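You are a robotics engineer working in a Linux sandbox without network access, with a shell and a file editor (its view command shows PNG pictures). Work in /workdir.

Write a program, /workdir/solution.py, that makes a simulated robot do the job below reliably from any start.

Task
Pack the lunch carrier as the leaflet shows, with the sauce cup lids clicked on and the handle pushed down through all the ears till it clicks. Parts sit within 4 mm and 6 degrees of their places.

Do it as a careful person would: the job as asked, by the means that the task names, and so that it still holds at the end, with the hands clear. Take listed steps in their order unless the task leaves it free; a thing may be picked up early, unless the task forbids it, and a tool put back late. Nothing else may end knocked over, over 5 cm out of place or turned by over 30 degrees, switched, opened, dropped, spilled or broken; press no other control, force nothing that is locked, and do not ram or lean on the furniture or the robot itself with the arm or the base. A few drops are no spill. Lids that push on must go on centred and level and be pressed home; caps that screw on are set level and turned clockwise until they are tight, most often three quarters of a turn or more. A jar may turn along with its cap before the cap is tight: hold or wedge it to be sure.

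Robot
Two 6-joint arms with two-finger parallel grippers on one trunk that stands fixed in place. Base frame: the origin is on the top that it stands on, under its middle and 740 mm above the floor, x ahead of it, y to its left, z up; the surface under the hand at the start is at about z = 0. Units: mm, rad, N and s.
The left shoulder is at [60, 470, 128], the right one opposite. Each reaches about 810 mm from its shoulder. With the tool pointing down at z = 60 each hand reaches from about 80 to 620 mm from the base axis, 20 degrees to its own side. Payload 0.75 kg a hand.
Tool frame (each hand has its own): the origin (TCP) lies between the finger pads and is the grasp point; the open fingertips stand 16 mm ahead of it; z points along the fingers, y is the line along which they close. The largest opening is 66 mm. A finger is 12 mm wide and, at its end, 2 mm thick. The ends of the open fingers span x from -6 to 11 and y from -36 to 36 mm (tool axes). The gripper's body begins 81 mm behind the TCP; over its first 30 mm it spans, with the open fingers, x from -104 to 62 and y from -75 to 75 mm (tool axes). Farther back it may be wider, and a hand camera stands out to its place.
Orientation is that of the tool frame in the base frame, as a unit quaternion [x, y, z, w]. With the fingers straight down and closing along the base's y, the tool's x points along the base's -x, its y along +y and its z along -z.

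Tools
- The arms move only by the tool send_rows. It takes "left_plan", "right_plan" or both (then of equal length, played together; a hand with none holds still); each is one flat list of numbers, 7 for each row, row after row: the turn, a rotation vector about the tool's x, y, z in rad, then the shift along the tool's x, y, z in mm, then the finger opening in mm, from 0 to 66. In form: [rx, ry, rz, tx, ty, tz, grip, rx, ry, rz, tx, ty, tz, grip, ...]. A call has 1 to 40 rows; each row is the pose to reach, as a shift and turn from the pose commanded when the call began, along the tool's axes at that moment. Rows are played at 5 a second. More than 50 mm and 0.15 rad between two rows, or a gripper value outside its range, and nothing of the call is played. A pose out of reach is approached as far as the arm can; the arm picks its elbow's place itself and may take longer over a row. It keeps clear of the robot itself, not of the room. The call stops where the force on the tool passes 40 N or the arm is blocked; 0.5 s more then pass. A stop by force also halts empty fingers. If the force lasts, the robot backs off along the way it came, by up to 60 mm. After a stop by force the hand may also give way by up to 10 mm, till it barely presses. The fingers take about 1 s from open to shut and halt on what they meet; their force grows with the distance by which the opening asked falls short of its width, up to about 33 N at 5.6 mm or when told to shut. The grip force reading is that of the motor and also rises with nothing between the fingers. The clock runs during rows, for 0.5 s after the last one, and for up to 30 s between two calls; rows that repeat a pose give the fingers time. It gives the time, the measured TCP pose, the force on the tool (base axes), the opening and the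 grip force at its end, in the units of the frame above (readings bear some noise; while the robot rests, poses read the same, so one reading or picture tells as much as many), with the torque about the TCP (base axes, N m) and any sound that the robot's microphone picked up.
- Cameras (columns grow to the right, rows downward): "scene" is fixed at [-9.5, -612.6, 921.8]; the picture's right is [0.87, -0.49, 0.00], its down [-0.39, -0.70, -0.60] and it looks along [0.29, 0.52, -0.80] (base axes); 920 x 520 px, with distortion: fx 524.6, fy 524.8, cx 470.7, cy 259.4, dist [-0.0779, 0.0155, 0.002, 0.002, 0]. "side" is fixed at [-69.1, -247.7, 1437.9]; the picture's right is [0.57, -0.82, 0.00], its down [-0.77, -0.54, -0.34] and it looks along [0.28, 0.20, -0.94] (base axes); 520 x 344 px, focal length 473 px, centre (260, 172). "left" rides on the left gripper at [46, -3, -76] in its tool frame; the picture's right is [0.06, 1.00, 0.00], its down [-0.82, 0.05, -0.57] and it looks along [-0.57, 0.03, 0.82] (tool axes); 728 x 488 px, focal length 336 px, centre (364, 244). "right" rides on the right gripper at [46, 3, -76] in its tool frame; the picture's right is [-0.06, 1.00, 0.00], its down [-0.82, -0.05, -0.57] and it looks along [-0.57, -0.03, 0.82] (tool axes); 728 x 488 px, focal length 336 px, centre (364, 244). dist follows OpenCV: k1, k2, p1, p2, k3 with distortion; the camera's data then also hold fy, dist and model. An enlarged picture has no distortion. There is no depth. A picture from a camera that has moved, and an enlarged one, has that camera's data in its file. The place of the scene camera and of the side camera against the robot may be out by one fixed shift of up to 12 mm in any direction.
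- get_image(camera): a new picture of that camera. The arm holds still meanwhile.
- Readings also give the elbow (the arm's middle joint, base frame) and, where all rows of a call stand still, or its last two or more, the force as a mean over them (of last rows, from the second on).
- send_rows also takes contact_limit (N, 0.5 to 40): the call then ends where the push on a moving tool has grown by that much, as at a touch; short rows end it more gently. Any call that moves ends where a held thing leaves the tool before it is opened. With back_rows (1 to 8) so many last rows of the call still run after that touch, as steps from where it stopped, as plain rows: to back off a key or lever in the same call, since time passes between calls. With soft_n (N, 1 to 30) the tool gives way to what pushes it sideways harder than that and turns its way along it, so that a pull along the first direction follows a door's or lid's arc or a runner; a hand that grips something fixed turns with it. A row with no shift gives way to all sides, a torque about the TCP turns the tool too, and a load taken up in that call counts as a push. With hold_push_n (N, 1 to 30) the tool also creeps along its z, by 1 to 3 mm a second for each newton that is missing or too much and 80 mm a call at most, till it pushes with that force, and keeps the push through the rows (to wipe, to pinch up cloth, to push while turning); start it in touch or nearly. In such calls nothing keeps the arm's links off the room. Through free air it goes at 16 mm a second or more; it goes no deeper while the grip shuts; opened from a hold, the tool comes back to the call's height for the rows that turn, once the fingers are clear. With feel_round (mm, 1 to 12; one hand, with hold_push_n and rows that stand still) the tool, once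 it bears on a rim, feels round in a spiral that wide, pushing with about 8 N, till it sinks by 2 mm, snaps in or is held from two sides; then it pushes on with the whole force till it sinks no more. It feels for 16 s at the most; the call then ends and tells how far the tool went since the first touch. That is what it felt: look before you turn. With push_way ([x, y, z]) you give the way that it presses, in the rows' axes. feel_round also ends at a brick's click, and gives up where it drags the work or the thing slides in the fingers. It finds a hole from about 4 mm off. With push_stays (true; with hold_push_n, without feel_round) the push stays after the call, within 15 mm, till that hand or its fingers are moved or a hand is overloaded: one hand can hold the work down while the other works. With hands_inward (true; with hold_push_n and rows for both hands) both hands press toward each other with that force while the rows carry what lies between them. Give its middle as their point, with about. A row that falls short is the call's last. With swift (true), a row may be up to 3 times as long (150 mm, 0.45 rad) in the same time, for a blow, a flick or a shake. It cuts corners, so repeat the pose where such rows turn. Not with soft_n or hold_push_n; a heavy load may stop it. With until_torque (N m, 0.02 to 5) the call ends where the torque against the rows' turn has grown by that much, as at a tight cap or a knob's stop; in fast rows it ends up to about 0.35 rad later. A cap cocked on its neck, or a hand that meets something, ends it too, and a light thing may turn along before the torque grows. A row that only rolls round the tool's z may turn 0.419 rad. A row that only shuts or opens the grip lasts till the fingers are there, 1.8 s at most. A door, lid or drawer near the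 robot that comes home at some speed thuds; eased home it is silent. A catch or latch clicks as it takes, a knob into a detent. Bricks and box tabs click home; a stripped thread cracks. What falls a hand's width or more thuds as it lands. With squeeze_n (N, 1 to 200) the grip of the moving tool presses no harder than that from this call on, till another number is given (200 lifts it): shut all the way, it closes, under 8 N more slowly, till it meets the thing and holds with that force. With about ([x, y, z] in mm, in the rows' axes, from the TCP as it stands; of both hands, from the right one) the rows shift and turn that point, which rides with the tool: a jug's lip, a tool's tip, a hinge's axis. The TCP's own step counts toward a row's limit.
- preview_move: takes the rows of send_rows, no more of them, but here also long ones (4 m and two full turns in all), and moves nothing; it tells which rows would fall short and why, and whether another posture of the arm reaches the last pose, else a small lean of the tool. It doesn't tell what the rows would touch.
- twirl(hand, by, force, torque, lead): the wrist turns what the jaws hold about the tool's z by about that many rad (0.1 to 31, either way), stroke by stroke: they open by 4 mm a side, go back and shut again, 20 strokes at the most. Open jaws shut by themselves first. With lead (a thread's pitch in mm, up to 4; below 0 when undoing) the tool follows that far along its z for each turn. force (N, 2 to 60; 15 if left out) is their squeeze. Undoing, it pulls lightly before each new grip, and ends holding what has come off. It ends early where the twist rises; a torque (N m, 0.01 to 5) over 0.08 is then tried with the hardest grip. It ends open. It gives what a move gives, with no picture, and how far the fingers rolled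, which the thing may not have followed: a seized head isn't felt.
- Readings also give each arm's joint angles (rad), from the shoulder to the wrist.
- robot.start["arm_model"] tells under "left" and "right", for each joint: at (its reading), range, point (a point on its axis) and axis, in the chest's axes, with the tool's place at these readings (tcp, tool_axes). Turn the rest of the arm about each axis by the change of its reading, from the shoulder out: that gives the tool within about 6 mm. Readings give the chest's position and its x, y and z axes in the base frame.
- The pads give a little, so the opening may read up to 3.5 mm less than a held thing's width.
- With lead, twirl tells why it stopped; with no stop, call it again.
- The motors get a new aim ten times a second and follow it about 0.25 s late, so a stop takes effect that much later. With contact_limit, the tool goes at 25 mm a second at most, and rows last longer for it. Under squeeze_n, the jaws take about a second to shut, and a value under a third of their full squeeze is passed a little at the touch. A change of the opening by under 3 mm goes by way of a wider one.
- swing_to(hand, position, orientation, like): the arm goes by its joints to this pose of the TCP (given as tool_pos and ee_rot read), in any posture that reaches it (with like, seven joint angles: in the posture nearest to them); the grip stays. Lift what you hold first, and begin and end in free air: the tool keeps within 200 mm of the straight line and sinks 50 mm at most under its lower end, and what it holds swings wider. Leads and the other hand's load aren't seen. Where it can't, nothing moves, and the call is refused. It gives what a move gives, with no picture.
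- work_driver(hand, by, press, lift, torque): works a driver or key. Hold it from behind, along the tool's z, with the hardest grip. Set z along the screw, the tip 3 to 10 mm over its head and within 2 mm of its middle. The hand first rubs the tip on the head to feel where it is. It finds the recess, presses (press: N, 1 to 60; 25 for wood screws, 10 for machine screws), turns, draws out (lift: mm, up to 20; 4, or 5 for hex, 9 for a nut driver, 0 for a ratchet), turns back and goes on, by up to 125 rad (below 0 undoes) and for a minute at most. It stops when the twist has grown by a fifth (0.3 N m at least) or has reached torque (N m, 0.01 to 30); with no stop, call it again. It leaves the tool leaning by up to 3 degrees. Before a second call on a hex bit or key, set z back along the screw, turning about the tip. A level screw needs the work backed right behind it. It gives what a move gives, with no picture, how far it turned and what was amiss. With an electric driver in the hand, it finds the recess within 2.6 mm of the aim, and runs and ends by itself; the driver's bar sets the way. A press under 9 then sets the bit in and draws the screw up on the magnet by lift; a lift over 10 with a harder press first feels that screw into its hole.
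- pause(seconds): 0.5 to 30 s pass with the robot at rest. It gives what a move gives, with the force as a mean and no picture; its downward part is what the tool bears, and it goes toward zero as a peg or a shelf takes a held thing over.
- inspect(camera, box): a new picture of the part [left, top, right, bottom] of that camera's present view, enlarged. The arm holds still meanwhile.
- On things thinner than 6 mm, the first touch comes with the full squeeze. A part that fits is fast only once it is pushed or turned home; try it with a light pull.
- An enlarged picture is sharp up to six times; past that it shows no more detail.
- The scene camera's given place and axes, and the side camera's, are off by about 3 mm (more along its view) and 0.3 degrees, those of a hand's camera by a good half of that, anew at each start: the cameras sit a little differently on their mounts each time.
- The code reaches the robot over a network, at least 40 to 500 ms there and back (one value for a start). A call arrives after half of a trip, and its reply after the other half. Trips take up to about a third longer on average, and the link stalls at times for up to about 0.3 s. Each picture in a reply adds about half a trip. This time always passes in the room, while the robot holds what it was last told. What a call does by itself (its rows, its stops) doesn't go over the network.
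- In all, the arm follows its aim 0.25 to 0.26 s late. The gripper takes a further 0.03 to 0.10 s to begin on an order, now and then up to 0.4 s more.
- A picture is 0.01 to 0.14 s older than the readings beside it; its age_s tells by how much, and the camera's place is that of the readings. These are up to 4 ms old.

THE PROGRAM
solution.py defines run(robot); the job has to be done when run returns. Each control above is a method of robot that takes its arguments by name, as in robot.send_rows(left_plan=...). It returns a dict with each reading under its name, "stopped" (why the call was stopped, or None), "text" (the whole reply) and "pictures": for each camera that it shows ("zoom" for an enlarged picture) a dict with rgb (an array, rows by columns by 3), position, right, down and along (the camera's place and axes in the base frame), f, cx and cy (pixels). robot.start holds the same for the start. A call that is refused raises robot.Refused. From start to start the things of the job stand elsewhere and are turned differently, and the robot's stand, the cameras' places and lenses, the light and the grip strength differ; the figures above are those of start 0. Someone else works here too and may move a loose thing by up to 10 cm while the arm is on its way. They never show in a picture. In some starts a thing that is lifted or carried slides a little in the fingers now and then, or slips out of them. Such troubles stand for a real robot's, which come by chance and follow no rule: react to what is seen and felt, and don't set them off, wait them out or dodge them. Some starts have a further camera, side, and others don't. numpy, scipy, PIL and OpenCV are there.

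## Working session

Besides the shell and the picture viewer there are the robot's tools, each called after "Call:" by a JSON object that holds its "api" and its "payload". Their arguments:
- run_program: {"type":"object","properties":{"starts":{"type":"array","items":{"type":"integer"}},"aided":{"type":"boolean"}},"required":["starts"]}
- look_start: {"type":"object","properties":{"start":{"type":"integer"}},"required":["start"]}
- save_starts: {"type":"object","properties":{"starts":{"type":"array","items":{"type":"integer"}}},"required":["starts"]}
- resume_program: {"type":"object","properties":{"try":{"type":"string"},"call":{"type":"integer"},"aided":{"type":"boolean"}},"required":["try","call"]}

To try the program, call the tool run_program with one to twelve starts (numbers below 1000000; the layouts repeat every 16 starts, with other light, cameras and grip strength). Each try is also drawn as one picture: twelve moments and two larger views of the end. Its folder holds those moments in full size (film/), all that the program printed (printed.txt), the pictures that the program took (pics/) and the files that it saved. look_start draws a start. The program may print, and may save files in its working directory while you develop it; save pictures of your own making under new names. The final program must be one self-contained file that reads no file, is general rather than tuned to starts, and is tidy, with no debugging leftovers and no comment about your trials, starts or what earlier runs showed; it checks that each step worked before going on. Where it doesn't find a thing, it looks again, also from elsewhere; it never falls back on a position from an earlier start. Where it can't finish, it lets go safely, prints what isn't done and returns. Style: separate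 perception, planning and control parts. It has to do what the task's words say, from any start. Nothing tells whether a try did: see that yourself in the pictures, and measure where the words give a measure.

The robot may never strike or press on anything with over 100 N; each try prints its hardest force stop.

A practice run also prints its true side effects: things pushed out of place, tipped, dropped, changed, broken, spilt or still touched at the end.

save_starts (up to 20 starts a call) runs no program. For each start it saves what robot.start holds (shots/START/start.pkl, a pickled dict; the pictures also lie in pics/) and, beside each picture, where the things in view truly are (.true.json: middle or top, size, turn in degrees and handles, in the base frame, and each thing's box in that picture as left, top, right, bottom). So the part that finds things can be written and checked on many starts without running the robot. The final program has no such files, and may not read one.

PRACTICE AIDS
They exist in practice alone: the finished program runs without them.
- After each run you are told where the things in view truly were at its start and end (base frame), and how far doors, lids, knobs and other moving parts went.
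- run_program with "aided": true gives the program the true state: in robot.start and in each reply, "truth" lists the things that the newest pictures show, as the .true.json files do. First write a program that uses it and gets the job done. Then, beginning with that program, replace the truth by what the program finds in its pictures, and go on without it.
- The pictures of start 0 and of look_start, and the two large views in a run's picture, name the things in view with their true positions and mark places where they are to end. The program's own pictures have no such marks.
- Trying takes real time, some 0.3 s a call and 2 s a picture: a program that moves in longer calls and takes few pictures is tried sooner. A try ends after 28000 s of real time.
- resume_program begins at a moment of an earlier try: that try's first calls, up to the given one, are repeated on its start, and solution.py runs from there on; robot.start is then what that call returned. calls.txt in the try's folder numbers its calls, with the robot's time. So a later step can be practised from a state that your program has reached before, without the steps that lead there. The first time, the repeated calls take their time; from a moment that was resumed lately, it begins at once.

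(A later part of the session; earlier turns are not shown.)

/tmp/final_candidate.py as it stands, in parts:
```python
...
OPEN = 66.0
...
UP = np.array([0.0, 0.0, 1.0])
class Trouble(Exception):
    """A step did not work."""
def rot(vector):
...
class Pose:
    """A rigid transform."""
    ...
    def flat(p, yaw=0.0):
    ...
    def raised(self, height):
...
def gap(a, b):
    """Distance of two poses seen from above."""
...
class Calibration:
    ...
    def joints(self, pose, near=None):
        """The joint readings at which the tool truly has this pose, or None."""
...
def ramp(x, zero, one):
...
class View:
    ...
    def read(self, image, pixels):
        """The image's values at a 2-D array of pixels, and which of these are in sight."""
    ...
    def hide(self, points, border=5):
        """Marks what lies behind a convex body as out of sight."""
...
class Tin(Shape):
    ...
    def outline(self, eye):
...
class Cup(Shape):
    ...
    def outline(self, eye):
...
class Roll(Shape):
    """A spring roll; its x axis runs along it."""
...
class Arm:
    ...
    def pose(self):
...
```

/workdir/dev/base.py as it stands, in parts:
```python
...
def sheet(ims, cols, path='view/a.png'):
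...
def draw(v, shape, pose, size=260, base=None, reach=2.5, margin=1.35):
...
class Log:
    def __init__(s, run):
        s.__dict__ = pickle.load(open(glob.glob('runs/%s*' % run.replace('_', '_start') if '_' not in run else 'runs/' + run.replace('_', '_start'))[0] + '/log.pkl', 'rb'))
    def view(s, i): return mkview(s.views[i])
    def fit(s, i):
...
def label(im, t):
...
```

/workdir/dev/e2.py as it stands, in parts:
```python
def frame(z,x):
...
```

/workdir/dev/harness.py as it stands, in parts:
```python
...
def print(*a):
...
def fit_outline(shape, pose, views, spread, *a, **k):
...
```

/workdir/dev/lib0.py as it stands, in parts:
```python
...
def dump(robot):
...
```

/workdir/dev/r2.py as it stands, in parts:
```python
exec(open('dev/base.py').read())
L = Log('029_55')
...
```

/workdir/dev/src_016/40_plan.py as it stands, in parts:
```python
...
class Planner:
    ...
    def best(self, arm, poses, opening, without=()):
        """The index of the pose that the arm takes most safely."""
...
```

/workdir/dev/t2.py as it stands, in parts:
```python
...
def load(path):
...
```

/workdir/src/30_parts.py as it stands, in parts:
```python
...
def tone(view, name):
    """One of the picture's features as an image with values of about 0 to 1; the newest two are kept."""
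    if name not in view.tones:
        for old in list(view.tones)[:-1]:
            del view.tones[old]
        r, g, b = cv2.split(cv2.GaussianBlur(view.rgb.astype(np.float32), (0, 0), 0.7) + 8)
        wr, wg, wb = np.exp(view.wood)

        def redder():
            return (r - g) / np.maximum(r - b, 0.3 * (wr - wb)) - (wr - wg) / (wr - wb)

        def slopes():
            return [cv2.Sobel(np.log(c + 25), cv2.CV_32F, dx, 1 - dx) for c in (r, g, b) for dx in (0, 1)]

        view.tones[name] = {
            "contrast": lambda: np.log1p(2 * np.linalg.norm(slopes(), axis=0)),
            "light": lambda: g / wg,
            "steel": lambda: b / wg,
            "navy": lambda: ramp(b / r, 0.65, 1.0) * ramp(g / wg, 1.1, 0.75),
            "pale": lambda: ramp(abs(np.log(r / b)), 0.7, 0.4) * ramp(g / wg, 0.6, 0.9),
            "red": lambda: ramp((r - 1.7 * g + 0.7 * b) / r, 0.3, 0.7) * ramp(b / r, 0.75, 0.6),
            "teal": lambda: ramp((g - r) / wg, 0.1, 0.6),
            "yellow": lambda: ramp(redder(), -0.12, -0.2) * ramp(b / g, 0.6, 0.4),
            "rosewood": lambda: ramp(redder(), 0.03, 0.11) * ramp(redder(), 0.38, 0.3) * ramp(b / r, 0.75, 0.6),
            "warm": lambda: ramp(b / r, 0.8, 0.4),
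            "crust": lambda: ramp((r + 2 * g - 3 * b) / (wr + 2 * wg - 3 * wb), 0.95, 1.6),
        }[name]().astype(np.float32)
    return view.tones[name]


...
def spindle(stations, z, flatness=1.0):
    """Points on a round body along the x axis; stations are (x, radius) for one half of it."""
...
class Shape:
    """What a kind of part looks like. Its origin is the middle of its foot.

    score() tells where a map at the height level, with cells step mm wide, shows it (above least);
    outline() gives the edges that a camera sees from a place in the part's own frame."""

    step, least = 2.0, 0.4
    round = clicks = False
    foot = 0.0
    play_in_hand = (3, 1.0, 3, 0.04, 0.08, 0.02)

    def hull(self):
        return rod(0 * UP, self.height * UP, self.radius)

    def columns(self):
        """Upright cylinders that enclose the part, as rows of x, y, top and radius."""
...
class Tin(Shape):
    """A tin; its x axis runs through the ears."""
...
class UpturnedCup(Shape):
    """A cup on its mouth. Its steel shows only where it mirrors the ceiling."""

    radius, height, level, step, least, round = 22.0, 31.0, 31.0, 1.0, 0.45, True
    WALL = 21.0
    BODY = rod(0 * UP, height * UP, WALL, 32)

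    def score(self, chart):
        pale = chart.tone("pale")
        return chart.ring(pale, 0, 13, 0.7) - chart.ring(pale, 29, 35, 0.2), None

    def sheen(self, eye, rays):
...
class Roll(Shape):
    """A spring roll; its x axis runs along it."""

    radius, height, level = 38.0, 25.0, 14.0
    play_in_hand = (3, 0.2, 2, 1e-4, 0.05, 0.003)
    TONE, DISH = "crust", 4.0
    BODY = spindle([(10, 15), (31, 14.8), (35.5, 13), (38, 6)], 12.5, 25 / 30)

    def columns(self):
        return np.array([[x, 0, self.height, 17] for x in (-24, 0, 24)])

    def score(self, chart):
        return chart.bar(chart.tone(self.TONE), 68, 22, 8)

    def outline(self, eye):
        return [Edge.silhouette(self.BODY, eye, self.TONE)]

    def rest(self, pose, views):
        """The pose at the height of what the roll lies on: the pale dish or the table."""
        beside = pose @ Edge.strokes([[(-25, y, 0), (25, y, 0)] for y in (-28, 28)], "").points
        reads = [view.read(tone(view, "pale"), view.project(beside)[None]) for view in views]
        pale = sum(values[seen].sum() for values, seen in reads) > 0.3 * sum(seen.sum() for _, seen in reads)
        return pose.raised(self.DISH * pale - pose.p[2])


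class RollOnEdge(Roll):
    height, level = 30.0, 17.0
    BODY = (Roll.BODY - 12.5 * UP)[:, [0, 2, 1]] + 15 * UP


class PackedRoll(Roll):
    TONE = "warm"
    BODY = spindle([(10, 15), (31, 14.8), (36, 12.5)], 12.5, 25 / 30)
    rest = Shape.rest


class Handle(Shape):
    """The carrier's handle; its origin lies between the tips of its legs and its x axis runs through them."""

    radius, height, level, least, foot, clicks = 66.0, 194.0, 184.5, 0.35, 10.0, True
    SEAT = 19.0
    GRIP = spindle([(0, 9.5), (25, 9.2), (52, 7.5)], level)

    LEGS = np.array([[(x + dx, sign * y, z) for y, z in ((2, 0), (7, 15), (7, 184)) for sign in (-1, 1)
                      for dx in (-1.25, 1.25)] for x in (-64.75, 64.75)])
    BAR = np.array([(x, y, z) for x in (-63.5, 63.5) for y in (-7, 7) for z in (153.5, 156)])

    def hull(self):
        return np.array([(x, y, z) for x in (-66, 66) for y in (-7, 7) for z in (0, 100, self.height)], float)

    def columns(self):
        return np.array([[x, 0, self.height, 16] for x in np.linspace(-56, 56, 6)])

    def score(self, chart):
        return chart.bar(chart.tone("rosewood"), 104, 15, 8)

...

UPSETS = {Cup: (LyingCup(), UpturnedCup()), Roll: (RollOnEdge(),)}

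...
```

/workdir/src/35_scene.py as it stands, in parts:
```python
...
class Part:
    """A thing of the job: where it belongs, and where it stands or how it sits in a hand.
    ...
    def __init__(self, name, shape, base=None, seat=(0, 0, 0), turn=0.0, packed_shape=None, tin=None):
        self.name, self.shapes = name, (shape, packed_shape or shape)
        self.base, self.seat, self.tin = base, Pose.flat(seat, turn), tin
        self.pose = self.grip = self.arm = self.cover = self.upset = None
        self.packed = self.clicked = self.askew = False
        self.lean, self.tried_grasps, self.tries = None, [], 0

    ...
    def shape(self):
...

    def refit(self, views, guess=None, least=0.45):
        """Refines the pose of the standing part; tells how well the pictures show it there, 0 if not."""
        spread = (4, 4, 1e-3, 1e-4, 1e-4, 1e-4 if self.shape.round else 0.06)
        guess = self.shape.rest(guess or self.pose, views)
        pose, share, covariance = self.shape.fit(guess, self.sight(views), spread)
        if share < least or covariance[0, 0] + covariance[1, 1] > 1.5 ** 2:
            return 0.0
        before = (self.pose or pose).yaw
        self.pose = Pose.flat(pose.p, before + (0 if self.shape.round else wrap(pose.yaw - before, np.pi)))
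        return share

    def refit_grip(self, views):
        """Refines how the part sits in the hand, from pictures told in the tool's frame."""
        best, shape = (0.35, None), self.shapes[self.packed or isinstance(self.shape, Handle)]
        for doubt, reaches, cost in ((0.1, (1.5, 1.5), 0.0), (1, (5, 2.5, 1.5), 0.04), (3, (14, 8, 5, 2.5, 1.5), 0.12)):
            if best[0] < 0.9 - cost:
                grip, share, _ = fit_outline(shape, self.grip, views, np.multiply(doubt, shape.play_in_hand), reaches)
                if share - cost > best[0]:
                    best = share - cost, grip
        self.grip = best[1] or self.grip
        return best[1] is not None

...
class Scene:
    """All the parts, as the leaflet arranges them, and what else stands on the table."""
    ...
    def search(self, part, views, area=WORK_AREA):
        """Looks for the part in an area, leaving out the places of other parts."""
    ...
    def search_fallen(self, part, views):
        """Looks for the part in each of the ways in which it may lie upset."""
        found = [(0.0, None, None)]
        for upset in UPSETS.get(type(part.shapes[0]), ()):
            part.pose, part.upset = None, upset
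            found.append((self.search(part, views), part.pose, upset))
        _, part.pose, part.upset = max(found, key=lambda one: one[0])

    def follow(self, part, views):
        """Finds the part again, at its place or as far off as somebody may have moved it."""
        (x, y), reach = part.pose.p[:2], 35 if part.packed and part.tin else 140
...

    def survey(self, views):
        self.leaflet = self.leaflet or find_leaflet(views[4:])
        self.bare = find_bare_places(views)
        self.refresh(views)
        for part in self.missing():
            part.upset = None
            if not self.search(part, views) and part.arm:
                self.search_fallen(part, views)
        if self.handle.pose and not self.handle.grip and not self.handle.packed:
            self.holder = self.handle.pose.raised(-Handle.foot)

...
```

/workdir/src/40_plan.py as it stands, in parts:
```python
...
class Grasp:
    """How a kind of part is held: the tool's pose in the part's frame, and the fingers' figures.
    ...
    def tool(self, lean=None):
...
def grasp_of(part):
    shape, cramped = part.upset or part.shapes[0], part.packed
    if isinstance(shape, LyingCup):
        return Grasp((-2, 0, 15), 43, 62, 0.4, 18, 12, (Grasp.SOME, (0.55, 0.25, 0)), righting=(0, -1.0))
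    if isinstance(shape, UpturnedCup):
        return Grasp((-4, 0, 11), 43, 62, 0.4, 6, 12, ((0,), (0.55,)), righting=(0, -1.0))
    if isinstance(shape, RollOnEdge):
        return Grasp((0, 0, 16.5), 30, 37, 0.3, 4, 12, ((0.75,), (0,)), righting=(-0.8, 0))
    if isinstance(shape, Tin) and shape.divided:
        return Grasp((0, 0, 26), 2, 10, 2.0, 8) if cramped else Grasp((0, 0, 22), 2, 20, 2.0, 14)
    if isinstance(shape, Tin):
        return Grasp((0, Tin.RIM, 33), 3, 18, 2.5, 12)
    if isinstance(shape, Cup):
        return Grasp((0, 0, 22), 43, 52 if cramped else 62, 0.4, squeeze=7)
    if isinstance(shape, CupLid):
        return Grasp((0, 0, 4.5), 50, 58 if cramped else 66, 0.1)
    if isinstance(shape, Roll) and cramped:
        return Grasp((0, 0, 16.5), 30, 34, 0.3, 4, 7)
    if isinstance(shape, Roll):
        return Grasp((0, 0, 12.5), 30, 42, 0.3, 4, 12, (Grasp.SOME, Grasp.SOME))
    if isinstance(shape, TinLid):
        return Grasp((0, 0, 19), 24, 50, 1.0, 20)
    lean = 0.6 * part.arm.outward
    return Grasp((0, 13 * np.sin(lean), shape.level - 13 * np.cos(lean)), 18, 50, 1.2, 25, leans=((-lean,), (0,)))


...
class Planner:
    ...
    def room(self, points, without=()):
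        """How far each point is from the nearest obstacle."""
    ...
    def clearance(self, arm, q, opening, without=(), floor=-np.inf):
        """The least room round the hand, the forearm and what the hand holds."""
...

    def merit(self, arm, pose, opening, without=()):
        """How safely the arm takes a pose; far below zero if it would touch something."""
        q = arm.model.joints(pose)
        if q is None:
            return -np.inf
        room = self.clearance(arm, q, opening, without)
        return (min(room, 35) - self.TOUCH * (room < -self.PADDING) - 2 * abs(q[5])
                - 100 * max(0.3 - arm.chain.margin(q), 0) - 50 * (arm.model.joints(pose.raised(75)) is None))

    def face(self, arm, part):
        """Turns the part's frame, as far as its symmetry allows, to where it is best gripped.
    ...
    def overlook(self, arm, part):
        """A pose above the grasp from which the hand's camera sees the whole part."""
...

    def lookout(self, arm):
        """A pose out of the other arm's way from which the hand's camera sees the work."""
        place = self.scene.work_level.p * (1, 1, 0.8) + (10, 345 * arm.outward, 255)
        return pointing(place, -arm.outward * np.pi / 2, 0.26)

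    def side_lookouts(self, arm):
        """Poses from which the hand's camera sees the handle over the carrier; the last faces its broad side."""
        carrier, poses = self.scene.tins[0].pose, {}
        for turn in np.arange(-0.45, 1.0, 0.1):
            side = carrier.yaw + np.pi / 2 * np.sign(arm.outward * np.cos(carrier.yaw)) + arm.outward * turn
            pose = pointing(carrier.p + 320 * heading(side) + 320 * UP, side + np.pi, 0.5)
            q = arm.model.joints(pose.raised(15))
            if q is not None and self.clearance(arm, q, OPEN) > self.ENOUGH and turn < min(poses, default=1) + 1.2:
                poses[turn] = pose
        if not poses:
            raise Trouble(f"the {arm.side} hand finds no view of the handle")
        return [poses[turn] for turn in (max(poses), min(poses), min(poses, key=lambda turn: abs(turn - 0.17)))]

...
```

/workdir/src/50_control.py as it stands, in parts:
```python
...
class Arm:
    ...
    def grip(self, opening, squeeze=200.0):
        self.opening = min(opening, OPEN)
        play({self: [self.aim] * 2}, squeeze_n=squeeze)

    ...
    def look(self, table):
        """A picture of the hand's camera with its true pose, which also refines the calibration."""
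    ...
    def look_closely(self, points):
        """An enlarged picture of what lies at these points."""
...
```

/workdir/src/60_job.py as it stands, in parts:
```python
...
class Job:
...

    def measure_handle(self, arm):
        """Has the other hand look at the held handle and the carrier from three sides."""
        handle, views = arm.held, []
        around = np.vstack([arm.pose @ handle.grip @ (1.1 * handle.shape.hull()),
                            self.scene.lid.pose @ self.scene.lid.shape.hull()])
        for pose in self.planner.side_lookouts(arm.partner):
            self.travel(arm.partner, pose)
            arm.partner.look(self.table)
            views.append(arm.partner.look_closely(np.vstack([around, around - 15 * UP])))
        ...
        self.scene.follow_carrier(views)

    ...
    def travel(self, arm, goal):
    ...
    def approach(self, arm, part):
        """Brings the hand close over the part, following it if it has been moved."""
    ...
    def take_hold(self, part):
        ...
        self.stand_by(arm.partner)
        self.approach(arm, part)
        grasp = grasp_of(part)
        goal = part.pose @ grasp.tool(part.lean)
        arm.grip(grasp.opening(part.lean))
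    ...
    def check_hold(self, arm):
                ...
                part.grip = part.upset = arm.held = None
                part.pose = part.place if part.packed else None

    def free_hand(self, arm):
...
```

View /workdir/view/a.png

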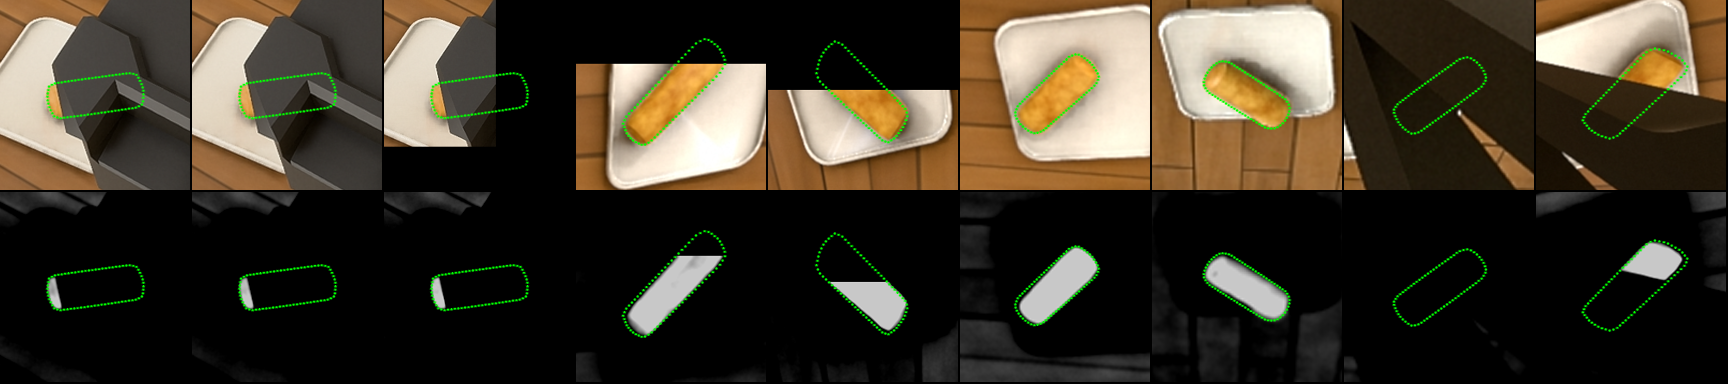

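```bash
cd /workdir && cat > dev/r3.py <<'E'
exec(open('dev/base.py').read())
class Side(Roll):
    def __init__(s, a):
        b = (Roll.BODY - 12.5 * UP) @ rot((a, 0, 0)); s.BODY = b - UP * b[:, 2].min()
SIDES = [Side(a) for a in (0, 0.7, -0.7, np.pi / 2)]
rows = []
for d in sorted(sum([glob.glob('runs/%s*' % a) for a in sys.argv[2:]], [])):
    run = d[5:].replace('_start', '_'); L = Log(run)
    W = [r[s + '_width'] for n, nm, k, r in L.log if k.get('squeeze_n') == 12 for s in ('left', 'right') if s + '_plan' in k]
    out = []
    for i, f in enumerate(L.fits):
        if f['shape'][0] == 'Roll' and len(f['views']) == 1 and f['share'] > 0.3 and f['spread'][2] < 0.01:
            sh, p0, p1, vs, f = L.fit(i)
            t = min((t for t in L.views[vs[0].id]['truth'] if t['name'] == 'spring roll'), key=lambda t: np.linalg.norm(t['centre'][:2] - p1.p[:2]))
            fits = [fit_outline(s, p1, vs, (4, 4, 3, 0.05, 0.05, 0.06)) for s in SIDES]
            rows.append((run, i, t['tilt'], t['centre'][2], int(np.linalg.norm(vs[0].pose.p - p1.p)), round(f['share'], 2), [round(float(x[1]), 2) for x in fits], [round(float(x[0].p[2]), 1) for x in fits]))
    print(run, W)
pickle.dump(rows, open('/tmp/r3_%s.pkl' % sys.argv[1], 'wb'))
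E
(python3 dev/r3.py a 024 020_start28 020_start16 | tr '\n' ' ') & python3 dev/r3.py b 025 029 | tr '\n' ' '; wait; python3 - <<'E'
import pickle,numpy as np
R=sum([pickle.load(open('/tmp/r3_%s.pkl'%k,'rb')) for k in 'ab'],[])
print('\n',len(R))
for r in R:
    if r[6][0]-max(r[6][1:])<0.12 or 10<r[2]<170: print(*r)
E
```

```text
020_28 [29.8] 024_19 [29.9, 29.9] 024_21 [29.8, 29.8] 024_23 [29.8, 29.8] 024_28 [29.8, 29.8] 024_33 [29.7, 29.7] 024_34 [29.8, 29.8] 024_35 [29.7, 29.7, 29.7] 024_36 [29.9, 29.9] 024_37 [29.8, 29.8] 024_38 [29.8, 29.8, 29.8] 024_39 [29.7, 29.7] 024_40 [29.9, 29.9] 025_123460 [29.8, 29.8] 025_41 [29.6, 30.0] 025_42 [29.9, 29.9] 025_43 [29.7, 29.7] 025_44 [29.6, 27.7, 29.6, 29.6] 025_45 [29.7, 29.8] 025_46 [29.8, 29.7] 025_47 [29.7, 29.7] 025_48 [30.0, 30.0] 025_500001 [29.7, 29.7] 025_700002 [29.9, 29.9] 025_900003 [29.6, 29.6] 029_52 [29.7] 029_53 [42.0, 29.6, 29.6] 029_55 [29.9, 29.9] 
 119
024_19 112 0 13.0 239 0.99 [0.99, 0.91, 0.93, 0.37] [0.6, 3.4, 3.3, -1.7]
024_19 124 0 13.0 239 1.0 [1.0, 0.91, 0.87, 0.47] [-0.0, 3.4, 2.9, -1.6]
024_21 117 0 13.0 269 1.0 [1.0, 0.92, 0.6, 0.54] [-1.1, 0.4, 1.0, -2.4]
024_21 118 0 13.0 235 0.99 [0.99, 0.94, 0.79, 0.54] [1.5, 3.6, 3.3, -2.2]
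024_23 102 0 17.0 233 0.93 [1.0, 0.91, 0.91, 0.43] [-0.0, 5.0, 5.2, 3.5]
024_35 122 0 13.0 236 0.99 [1.0, 0.94, 0.97, 0.56] [-0.0, 2.8, 3.2, -1.0]
024_35 130 0 13.0 233 1.0 [1.0, 0.93, 0.91, 0.36] [-0.2, 2.8, 2.9, 0.0]
024_36 118 0 13.0 233 1.0 [1.0, 0.89, 0.81, 0.29] [0.4, 2.9, 3.2, -0.7]
024_36 131 1 17.0 233 0.97 [0.96, 0.86, 0.9, 0.54] [2.5, 6.7, 7.1, 2.1]
024_37 130 0 13.0 237 0.96 [0.99, 0.94, 0.79, 0.54] [1.7, 4.0, 3.8, -0.9]
024_38 103 0 13.0 233 0.99 [1.0, 0.9, 0.74, 0.44] [0.6, 3.5, 3.5, -1.6]
024_39 103 0 13.0 246 0.98 [0.98, 0.3, 0.98, 0.4] [1.1, 3.1, -0.5, 2.3]
024_39 104 0 13.0 236 0.96 [0.99, 0.97, 0.9, 0.36] [0.7, 3.5, 3.8, -0.7]
024_39 129 0 17.0 236 0.47 [0.97, 0.93, 0.96, 0.3] [-2.1, 1.6, 1.9, 6.8]
024_39 130 0 17.0 151 0.47 [0.99, 0.89, 0.86, 0.79] [0.4, 3.8, 5.1, 16.5]
025_41 120 0 17.0 235 0.76 [1.0, 0.89, 0.8, 0.49] [-1.3, 4.2, 5.2, 5.0]
025_43 97 0 17.0 233 0.67 [0.84, 0.99, 0.97, 0.49] [0.4, 2.9, 3.0, 5.9]
025_43 98 0 17.0 150 0.67 [0.86, 0.91, 0.89, 0.54] [1.8, 4.0, 4.8, 13.0]
025_44 118 0 13.0 235 1.0 [1.0, 0.67, 0.9, 0.53] [0.4, 3.1, 3.1, -2.1]
025_44 119 0 13.0 236 1.0 [1.0, 0.89, 0.86, 0.54] [0.8, 3.4, 3.7, -2.8]
025_45 112 0 13.0 235 1.0 [1.0, 0.9, 0.8, 0.41] [0.3, 3.1, 2.6, 0.9]
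025_47 98 0 13.0 231 1.0 [1.0, 0.96, 0.93, 0.37] [0.3, 3.3, 3.6, -1.6]
025_47 110 0 13.0 234 1.0 [1.0, 0.89, 0.9, 0.47] [0.7, 3.5, 3.1, -2.6]
025_500001 124 0 13.0 234 1.0 [0.99, 0.9, 0.87, 0.23] [-1.1, 2.9, 2.7, -1.0]
025_700002 101 0 13.0 236 0.94 [0.99, 0.9, 0.77, 0.56] [1.7, 3.9, 3.4, -1.3]
025_700002 114 0 13.0 236 0.96 [0.99, 0.93, 0.9, 0.29] [-2.1, 1.8, 2.0, -0.3]
029_52 95 1 17.0 234 0.96 [0.96, 0.86, 0.89, 0.59] [3.0, 7.3, 7.3, 1.2]
029_55 123 0 17.0 233 0.47 [1.0, 0.93, 0.91, 0.31] [-1.6, 2.3, 2.7, 5.9]
029_55 124 0 17.0 148 0.5 [0.99, 0.91, 0.87, 0.79] [1.0, 3.5, 5.1, 16.3]
```

```bash
cd /workdir && cat > dev/r4.py <<'E'
import pickle, glob, sys, collections, numpy as np
D = collections.defaultdict(list)
for d in sorted(sum([glob.glob('runs/%s*' % a) for a in sys.argv[1:]], [])):
    F = pickle.load(open(d + '/log.pkl', 'rb'))['fits']; best = {}
    for i, f in enumerate(F):
        kind = 'refit' if tuple(f['spread'][:3]) == (4, 4, 1e-3) else 'hand' if isinstance(f['spread'], np.ndarray) else 'legs' if tuple(f['spread']) == (3, 3, 3, .03, .03, .03) else 'endhandle' if tuple(f['spread'][:3]) == (2, 2, 3) else None
        if kind:
            key = (kind, f['shape'][0], min(len(f['views']), 9)), f['n'], (i if kind != 'hand' else 0)
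            best[key] = max(best.get(key, (0, 0)), (f['share'], i))
    first = min(n for k, n, _ in best if k[0] == 'hand')
    for (k, n, _), (s, i) in best.items():
        if k[0] == 'refit' and n == first + 2: continue
        D[k].append((round(float(s), 2), d[5:].replace('start', '') + ':%d' % i))
for k in sorted(D): print(*k, len(D[k]), 'median', np.median([s for s, _ in D[k]]).round(2), ' '.join('%.2f(%s)' % x for x in sorted(x for x in D[k] if x[0] > 0)[:5]), 'zeros', sum(x[0] == 0 for x in D[k]))
E
python3 dev/r4.py 024 025 029_start53 029_start55
```

```text
endhandle WholeHandle 1 26 median 0.75 0.66(024_28:174) 0.66(025_44:172) 0.70(024_36:170) 0.70(025_42:159) 0.70(029_53:187) zeros 0
hand Cup 2 52 median 0.74 0.58(025_46:44) 0.59(024_33:45) 0.59(025_41:44) 0.59(029_55:57) 0.60(025_500001:44) zeros 0
hand CupLid 2 115 median 0.88 0.59(024_39:84) 0.59(025_43:83) 0.60(025_41:92) 0.61(024_39:79) 0.71(025_123460:84) zeros 0
hand PackedCup 2 58 median 0.99 0.88(024_34:59) 0.90(024_33:58) 0.90(025_43:47) 0.91(025_45:46) 0.91(025_500001:58) zeros 0
hand PackedRoll 2 80 median 0.71 0.55(025_45:106) 0.56(025_44:127) 0.56(025_700002:108) 0.57(024_28:122) 0.57(025_42:117) zeros 0
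hand Roll 2 52 median 0.82 0.68(025_44:137) 0.69(029_53:121) 0.70(024_36:135) 0.71(024_38:107) 0.71(025_44:123) zeros 0
hand Tin 2 160 median 0.88 0.79(025_41:102) 0.80(024_19:25) 0.80(024_34:96) 0.81(024_34:93) 0.82(025_123460:136) zeros 0
hand TinLid 2 53 median 0.95 0.86(024_21:144) 0.87(024_19:152) 0.87(024_21:147) 0.87(024_40:143) 0.89(024_33:136) zeros 0
hand WholeHandle 1 36 median 0.89 0.84(025_47:150) 0.85(024_38:175) 0.85(024_39:167) 0.85(024_39:172) 0.86(024_39:174) zeros 0
legs WholeHandle 3 28 median 0.8 0.68(025_47:145) 0.71(024_28:171) 0.72(025_44:168) 0.73(024_36:167) 0.75(025_123460:153) zeros 0
refit Cup 1 112 median 1.0 0.97(025_47:41) 0.98(024_34:53) 0.98(025_44:40) 0.98(029_53:42) 1.00(024_19:40) zeros 3
refit Cup 2 53 median 1.0 0.97(025_47:42) 0.99(024_34:54) 0.99(025_44:41) 0.99(029_53:43) 1.00(024_19:42) zeros 0
refit Cup 9 60 median 0.99 0.87(024_21:17) 0.90(024_40:17) 0.92(024_40:15) 0.93(024_33:17) 0.93(025_47:17) zeros 0
refit CupLid 1 120 median 1.0 0.90(024_37:84) 0.92(024_37:83) 0.93(024_34:65) 0.95(024_23:79) 0.95(024_39:76) zeros 4
refit CupLid 2 136 median 0.97 0.64(025_43:87) 0.76(025_700002:89) 0.77(025_700002:76) 0.79(025_900003:85) 0.79(025_900003:86) zeros 0
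refit CupLid 9 60 median 0.91 0.67(024_33:11) 0.71(025_123460:13) 0.72(024_37:41) 0.72(029_53:60) 0.73(029_53:13) zeros 0
refit Handle 1 52 median 0.93 0.60(025_500001:155) 0.67(024_33:141) 0.69(025_123460:149) 0.79(024_28:167) 0.80(025_47:141) zeros 0
refit Handle 2 26 median 0.88 0.79(024_33:143) 0.80(025_500001:157) 0.81(024_23:160) 0.81(029_55:162) 0.84(025_700002:151) zeros 0
refit Handle 9 36 median 0.84 0.48(029_55:139) 0.67(024_37:23) 0.70(024_37:33) 0.75(024_38:132) 0.76(025_48:7) zeros 0
refit PackedCup 1 2 median 0.97 0.93(024_36:74) 1.00(024_36:73) zeros 0
refit PackedCup 2 162 median 1.0 0.67(024_39:50) 0.75(024_39:61) 0.78(025_43:50) 0.79(024_19:62) 0.79(024_36:49) zeros 1
refit PackedRoll 1 18 median 0.72 0.57(025_48:130) 0.63(025_48:114) 0.64(025_42:109) 0.67(025_500001:112) 0.70(025_42:108) zeros 0
refit PackedRoll 2 96 median 0.78 0.50(025_47:122) 0.53(024_28:141) 0.59(024_40:125) 0.61(025_47:109) 0.62(025_47:121) zeros 0
refit Roll 1 120 median 0.97 0.47(024_39:129) 0.47(024_39:130) 0.47(029_55:123) 0.50(029_55:124) 0.63(025_44:132) zeros 5
refit Roll 2 55 median 0.96 0.48(029_55:125) 0.49(024_39:131) 0.67(025_44:134) 0.69(025_41:122) 0.69(025_43:99) zeros 0
refit Roll 9 68 median 0.83 0.24(025_44:110) 0.32(029_55:21) 0.43(024_28:35) 0.44(024_28:33) 0.44(029_53:61) zeros 0
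refit RollOnEdge 1 2 median 0.85 0.80(025_44:114) 0.90(025_44:113) zeros 0
refit RollOnEdge 2 1 median 0.84 0.84(025_44:115) zeros 0
refit RollOnEdge 9 1 median 0.66 0.66(025_44:112) zeros 0
refit Tin 1 164 median 0.94 0.71(025_700002:132) 0.72(025_44:147) 0.73(025_48:156) 0.76(024_19:138) 0.76(024_34:126) zeros 2
refit Tin 2 573 median 0.87 0.59(025_44:83) 0.59(025_700002:82) 0.64(024_34:80) 0.65(025_43:49) 0.67(025_43:85) zeros 0
refit Tin 9 96 median 0.89 0.58(024_34:5) 0.72(024_19:3) 0.72(024_23:5) 0.74(024_23:3) 0.76(025_47:3) zeros 0
refit TinLid 1 58 median 0.74 0.52(025_46:131) 0.54(029_53:172) 0.58(024_34:134) 0.58(025_41:142) 0.58(025_43:132) zeros 2
refit TinLid 2 53 median 0.97 0.55(025_46:133) 0.59(029_53:168) 0.60(029_53:174) 0.64(024_34:136) 0.64(025_47:134) zeros 0
refit TinLid 3 28 median 0.91 0.79(024_21:155) 0.84(024_37:168) 0.89(024_38:173) 0.89(025_44:169) 0.89(025_47:146) zeros 0
refit TinLid 9 36 median 0.88 0.69(024_36:9) 0.71(024_38:133) 0.75(024_39:9) 0.78(024_35:127) 0.79(024_19:9) zeros 0
```

```bash
cd /workdir && cat > dev/fv2.py <<'E'
exec(open('dev/base.py').read())
ims = []; size = int(sys.argv[1])
for a in sys.argv[2:]:
    if '_' in a: L = Log(a); continue
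    sh, p0, p1, vs, f = L.fit(int(a))
    for v in vs:
        for b in (None, sh.outline(np.array([9., 9, 200]))[0].name):
            im = draw(v, sh, p1, size, base=b, margin=1.2)
            if im is not None: ims.append(label(im, 'fit%s v%d %.2f' % (a, v.id, f['share'])))
sheet(ims, max(1, 1600 // size))
E
python3 dev/fv2.py 390 025_46 131 024_34 134 024_39 129 029_55 123 025_47 122
```

```text
(no output)
```

View /workdir/view/a.png

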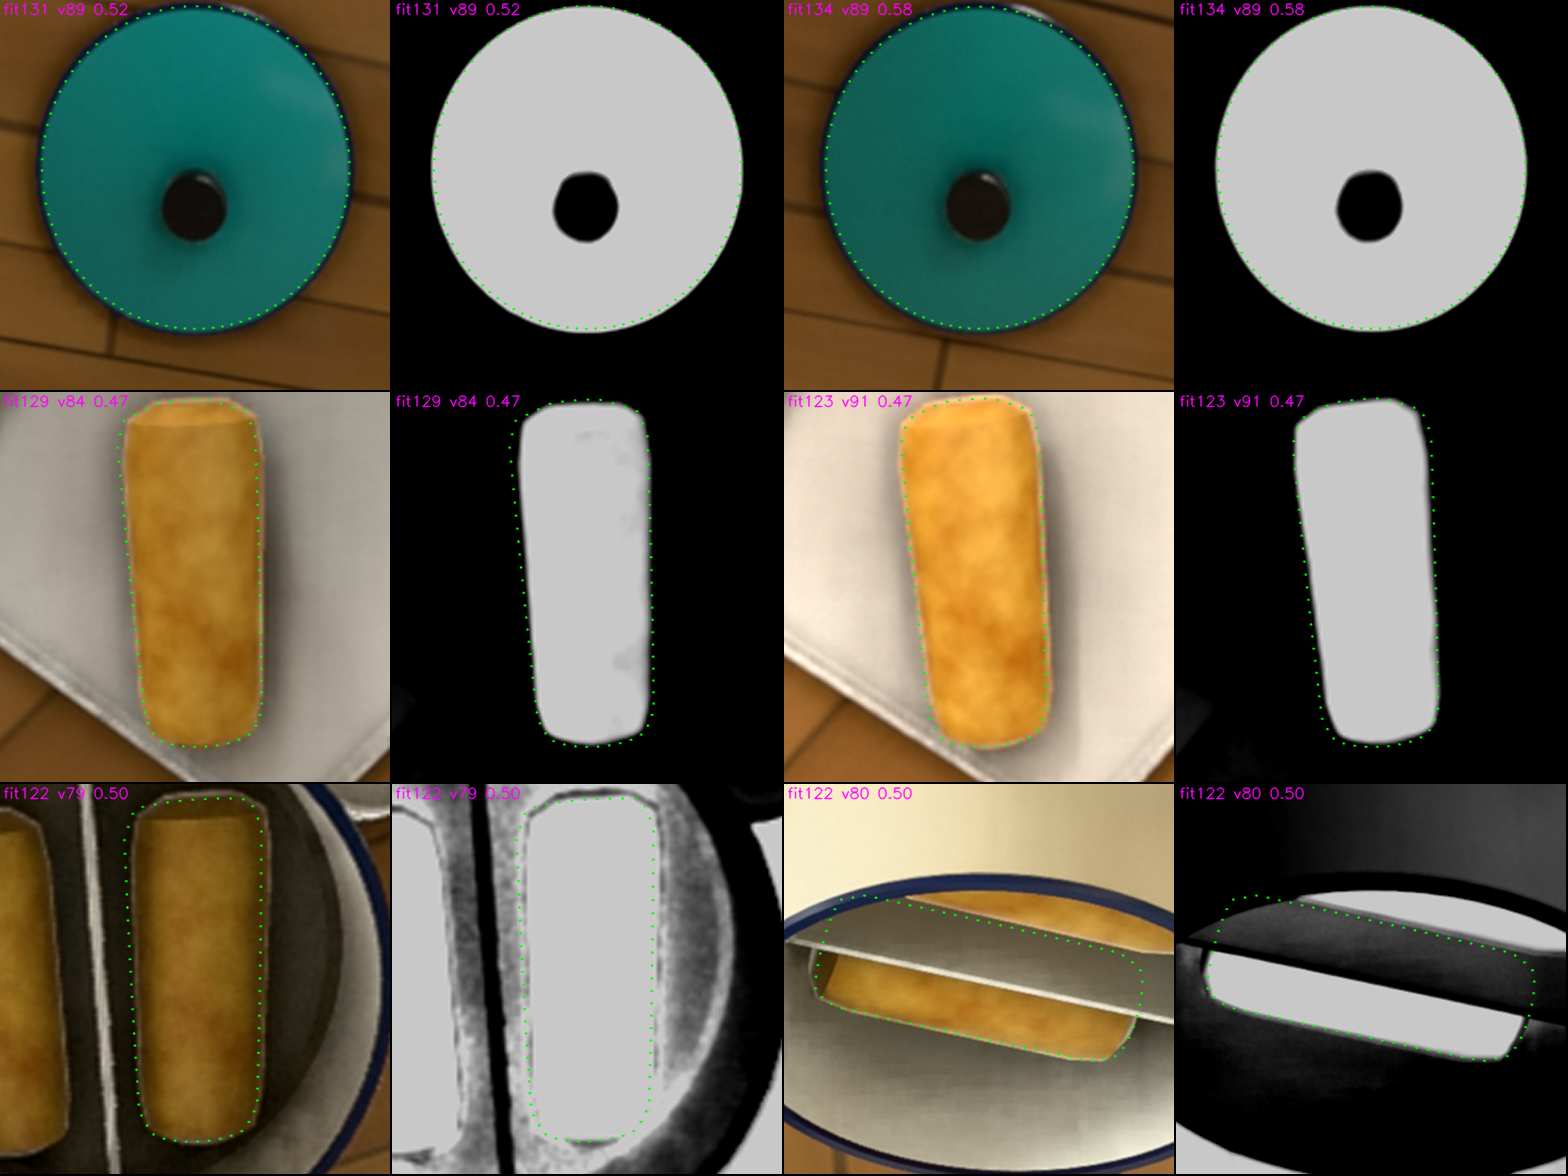

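```bash
cd /workdir && cat > dev/r5.py <<'E'
exec(open('dev/base.py').read())
_tone = tone
def tone(view, name):
    if isinstance(name, str): return _tone(view, name)
    if name not in view.tones:
        r, g, b = cv2.split(cv2.GaussianBlur(view.rgb.astype(np.float32), (0, 0), 0.7) + 8); wr, wg, wb = np.exp(view.wood)
        view.tones[name] = ramp(b / r / (wb / wr) ** name[2], name[0], name[1]).astype(np.float32)
    return view.tones[name]
T = ['warm', (1.9, 1.0, 1), (2.1, 0.9, 1), (1.2, 0.55, 0.5), (1.3, 0.5, 0.5), (0.75, 0.3, 0)]
rows = []
for d in sorted(sum([glob.glob('runs/%s*' % a) for a in sys.argv[2:]], [])):
    run = d[5:].replace('_start', '_'); L = Log(run)
    for i, f in enumerate(L.fits):
        if f['shape'][0] == 'PackedRoll' and f['share'] > 0.3:
            sh, p0, p1, vs, f = L.fit(i); out = []
            for t in T:
                sh.TONE = t; p, s, _ = fit_outline(sh, p0, vs[:1], f['spread'], *f['a']); out.append((s, gap(p, p1)))
            rows.append((run, i, isinstance(f['spread'], np.ndarray), np.exp(vs[0].wood[2] - vs[0].wood[0]), np.array(out)))
pickle.dump(rows, open('/tmp/r5_%s.pkl' % sys.argv[1], 'wb'))
E
python3 dev/r5.py a 024 020_start1 & python3 dev/r5.py b 025 029 020_start2; wait; python3 - <<'E'
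import pickle,numpy as np
np.set_printoptions(precision=2,suppress=True,linewidth=150)
R=sum([pickle.load(open('/tmp/r5_%s.pkl'%k,'rb')) for k in 'ab'],[])
print('wood b/r',np.percentile([r[3] for r in R],[0,10,50,90,100]))
for h in (False,True):
    A=np.array([r[4] for r in R if r[2]==h]); print('in hand' if h else 'lying',len(A)); print(np.percentile(A[:,:,0],[0,2,10,50],axis=0)); print('gap',np.percentile(A[:,:,1],[50,95],axis=0))
for r in sorted(R,key=lambda r:r[4][0,0])[:6]: print(r[:3],round(r[3],2),r[4][:,0])
E
```

```text
wood b/r [0.3  0.33 0.38 0.44 0.46]
lying 171
[[0.37 0.41 0.5  0.49 0.5  0.5 ]
 [0.41 0.5  0.54 0.55 0.53 0.53]
 [0.57 0.63 0.6  0.63 0.6  0.57]
 [0.73 0.74 0.74 0.73 0.71 0.7 ]]
gap [[0.15 0.18 0.14 0.15 0.15 0.17]
 [0.85 0.88 0.96 0.95 1.01 1.  ]]
in hand 333
[[0.26 0.24 0.26 0.26 0.26 0.28]
 [0.34 0.36 0.36 0.38 0.36 0.36]
 [0.43 0.44 0.45 0.46 0.44 0.45]
 [0.62 0.63 0.64 0.64 0.65 0.65]]
gap [[0.54 0.5  0.41 0.36 0.39 0.35]
 [2.17 2.41 2.13 1.93 2.13 1.95]]
('024_37', 137, True) 0.42 [0.26 0.24 0.26 0.33 0.3  0.33]
('024_40', 119, True) 0.34 [0.26 0.4  0.38 0.38 0.4  0.4 ]
('024_36', 138, True) 0.35 [0.3  0.35 0.28 0.26 0.26 0.28]
('024_34', 118, True) 0.34 [0.3  0.4  0.32 0.32 0.32 0.32]
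('025_41', 126, True) 0.34 [0.33 0.38 0.4  0.4  0.4  0.38]
('024_28', 120, True) 0.42 [0.34 0.28 0.34 0.4  0.42 0.43]
```

```bash
cd /workdir && cp -r src dev/src_029 && python3 - <<'E'
def sub(path,a,b):
    s=open(path).read(); assert s.count(a)==1,(path,a,s.count(a)); open(path,'w').write(s.replace(a,b))
PT,S,PL,C,J='src/30_parts.py','src/35_scene.py','src/40_plan.py','src/50_control.py','src/60_job.py'
sub(PT,'''            "crust": lambda''','''            "golden": lambda: ramp(b / r * wr / wb, 2.1, 0.9),
            "crust": lambda''')
sub(PT,'''    outline() gives the edges that a camera sees from a place in the part's own frame."""

    step, least = 2.0, 0.4
''','''    outline() gives the edges that a camera sees from a place in the part's own frame, and enough is
    the share of them that has to agree with the pictures."""

    step, least, enough = 2.0, 0.4, 0.35
''')
sub(PT,'''    radius, height, level, step, least, round = 22.0, 31.0, 31.0, 1.0, 0.45, True''',
'''    radius, height, level, step, least, enough, round = 22.0, 31.0, 31.0, 1.0, 0.45, 0.45, True''')
sub(PT,'''        return pose.raised(self.DISH * pale - pose.p[2])


class RollOnEdge(Roll):
    height, level = 30.0, 17.0
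    BODY = (Roll.BODY - 12.5 * UP)[:, [0, 2, 1]] + 15 * UP


class PackedRoll(Roll):
    TONE = "warm"
    BODY = spindle([(10, 15), (31, 14.8), (36, 12.5)], 12.5, 25 / 30)
    rest = Shape.rest
''','''        return pose.raised(self.DISH * pale - pose.p[2])

    def fit(self, pose, views, *how):
        """Allows for a roll that is propped up on the rim of the dish."""
        lying, share, covariance = fit_outline(self, pose, views, *how)
        free, best, _ = fit_outline(self, lying, views, (4, 4, 3, 0.02, 0.05, 0.06))
        propped = best > share + 0.1 and free.p[2] > lying.p[2]
        return Pose.flat(free.p, free.yaw) if propped else lying, max(share, best), covariance


class RollOnEdge(Roll):
    height, level = 30.0, 17.0
    BODY = (Roll.BODY - 12.5 * UP)[:, [0, 2, 1]] + 15 * UP


class RollOnBevel(Roll):
    """A roll that has come to rest rolled by this angle, between its flat side and its edge."""

    height, level = 28.0, 16.0

    def __init__(self, rolled):
        self.rolled = rolled
        self.BODY = Pose(13.6 * UP, rot((rolled, 0, 0))) @ (Roll.BODY - 12.5 * UP)

    def like_turns(self):
        return [0.0]


class PackedRoll(Roll):
    TONE = "golden"
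    BODY = spindle([(10, 15), (31, 14.8), (36, 12.5)], 12.5, 25 / 30)
    rest, fit = Shape.rest, Shape.fit
''')
sub(PT,"Roll: (RollOnEdge(),)}","Roll: (RollOnEdge(), RollOnBevel(0.7), RollOnBevel(-0.7))}")
sub(S,"self.packed = self.clicked = self.askew = False","self.packed = self.clicked = self.askew = self.fell = False")
sub(S,"def refit(self, views, guess=None, least=0.45):","def refit(self, views, guess=None, least=None):")
sub(S,"if share < least or covariance","if share < (least or self.shape.enough) or covariance")
sub(S,'''    def refit_grip(self, views):''','''    def refit_side(self, views):
        """Notes which of its sides the part lies on, as the pictures show it best."""
        def share(upset):
            self.upset = upset
            return self.refit(views, guess)

        guess = self.pose
        return share(max((None, *UPSETS[type(self.shapes[0])]), key=share))

    def refit_grip(self, views):''')
sub(S,'''            part.upset = None
            if not self.search(part, views) and part.arm:
                self.search_fallen(part, views)
''','''            part.upset = None
            if part.shape.height < Tin.height:
                self.hide_tins(views)
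            if not self.search(part, views) and part.arm:
                self.search_fallen(part, views)
''')
sub(S,'''    def survey(self, views):''','''    def hide_tins(self, views):
        for view in views:
            for tin in self.tins:
                if tin.pose and not tin.grip:
                    view.hide(tin.pose @ tin.shape.hull(), border=1)

    def survey(self, views):''')
sub(PL,'''    if isinstance(shape, Tin) and shape.divided:''','''    if isinstance(shape, RollOnBevel):
        return Grasp((0, 0, 14), 30, 40, 0.3, 4, 12, ((0,), (0,)), righting=(shape.rolled, 0))
    if isinstance(shape, Tin) and shape.divided:''')
sub(PL,'''    def lookout(self, arm):''','''    def slant_overlooks(self, arm, part):
        """Poses from which the hand's camera sees the part from both its sides, as far as there is room."""
        over, poses = part.pose.inv @ self.overlook(arm, part), []
        for side in (-1, 1):
            tried = [part.pose @ Pose(R=rot((side * slant, 0, 0))) @ over for slant in (0.5, 0.4, 0.3)]
            poses += [pose for pose in tried if self.is_clear(arm, pose)][:1]
        return poses

    def lookout(self, arm):''')
sub(PL,'''    def merit(self, arm, pose, opening, without=()):''','''    def is_clear(self, arm, pose):
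        q = arm.model.joints(pose)
        return q is not None and self.clearance(arm, q, OPEN) > self.ENOUGH

    def merit(self, arm, pose, opening, without=()):''')
sub(PL,'''            q = arm.model.joints(pose.raised(15))
            if q is not None and self.clearance(arm, q, OPEN) > self.ENOUGH and turn''','''            if self.is_clear(arm, pose.raised(15)) and turn''')
sub(J,'''    def measure_handle(self, arm):''','''    def examine(self, arm, roll):
        """Looks at a fallen roll from above and from both sides, to tell how it lies."""
        roll.upset, views = None, []
        self.planner.face(arm, roll)
        for pose in (*self.planner.slant_overlooks(arm, roll), self.planner.overlook(arm, roll)):
            self.travel(arm, pose)
            arm.look(self.table)
            views.append(arm.look_closely(roll.pose @ (1.4 * roll.shape.hull())))
        if not roll.refit_side(views):
            roll.pose = None
            raise Trouble(f"the {roll.name} is not to be seen")

    def measure_handle(self, arm):''')
sub(J,'''        self.approach(arm, part)
        grasp = grasp_of(part)
''','''        if part.fell and isinstance(part.shape, Roll) and not part.packed:
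            self.examine(arm, part)
        self.approach(arm, part)
        grasp = grasp_of(part)
''')
sub(J,'''                part.pose = part.place if part.packed else None
''','''                part.pose, part.fell = part.place if part.packed else None, True
''')
E
cat > dev/r6.py <<'E'
exec(open('dev/base.py').read())
for a in (0.7, -0.7):
    p = Part('r', Roll()); p.upset = RollOnBevel(a); g = grasp_of(p)
    att = g.tool(g.righting) @ g.tool().inv; print(a, np.ptp(att @ p.upset.BODY, axis=0))
L = Log('029_52')
for n in sorted({f['n'] for f in L.fits if len(f['views']) == 16})[:5]:
    views = L.fit(next(i for i, f in enumerate(L.fits) if f['n'] == n))[3]
    sc = Scene()
    if n > 40:
        for k, part in enumerate(sc.parts):
            part.pose = first.parts[k].pose
        for part in sc.in_order[:6]:
            part.packed = True; part.pose = Pose.flat((194.4, -32.7, 0), np.radians(162)) if part is sc.tins[0] else part.place
        r = min(sc.parts[-2:], key=lambda p: -p.pose.p[1]); r.pose = None; r.arm = 1
    else: first = sc
    t = time.time(); sc.survey(views)
    print(n, round(time.time() - t), [(type(p.shape).__name__, p.pose and p.pose.p, p.pose and round(float(p.refit(views)), 2)) for p in sc.parts[-2:]])
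    if n > 40:
        for u in (None, *UPSETS[Roll]):
            r.upset = u; print('    ', type(u).__name__, round(r.refit(views), 2), r.pose.p)
E
python3 dev/r6.py
```

```text
0.7 [76. 30. 25.]
-0.7 [76. 30. 25.]
33 14 [('Roll', array([ 281.89, -216.91,    4.24]), 0.87), ('Roll', array([ 263.26, -366.41,   -0.  ]), 0.98)]
270 2 [('Roll', array([ 265.86, -191.32,    4.  ]), 0.59), ('Roll', array([ 263.27, -366.43,    0.  ]), 0.93)]
     NoneType 0.58 [ 265.86 -191.32    4.  ]
     RollOnEdge 0.62 [ 266.15 -191.74    4.  ]
     RollOnBevel 0.76 [ 266.82 -190.9     4.  ]
     RollOnBevel 0.77 [ 266.47 -191.05    4.  ]
315 2 [('Roll', array([ 265.63, -190.77,    4.  ]), 0.59), ('Roll', array([ 263.37, -366.37,   -0.  ]), 0.89)]
     NoneType 0.59 [ 265.62 -190.74    4.  ]
     RollOnEdge 0.72 [ 267.07 -190.76    4.  ]
     RollOnBevel 0.84 [ 266.74 -190.34    4.  ]
     RollOnBevel 0.77 [ 265.89 -190.46    4.  ]
355 2 [('Roll', array([ 266.35, -192.17,    4.  ]), 0.53), ('Roll', array([ 262.85, -366.34,    0.  ]), 0.9)]
     NoneType 0.53 [ 266.34 -192.17    4.  ]
     RollOnEdge 0.67 [ 264.83 -192.2     4.15]
     RollOnBevel 0.7 [ 265.68 -192.1     6.58]
     RollOnBevel 0.64 [ 266.36 -191.74    4.  ]
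400 2 [('Roll', array([ 264.94, -191.63,    4.  ]), 0.58), ('Roll', array([ 263.34, -366.33,    0.  ]), 0.92)]
     NoneType 0.58 [ 264.93 -191.64    4.  ]
     RollOnEdge 0.61 [ 266.34 -191.49    4.  ]
     RollOnBevel 0.79 [ 266.23 -190.88    4.  ]
     RollOnBevel 0.78 [ 266.02 -190.83    4.  ]
```

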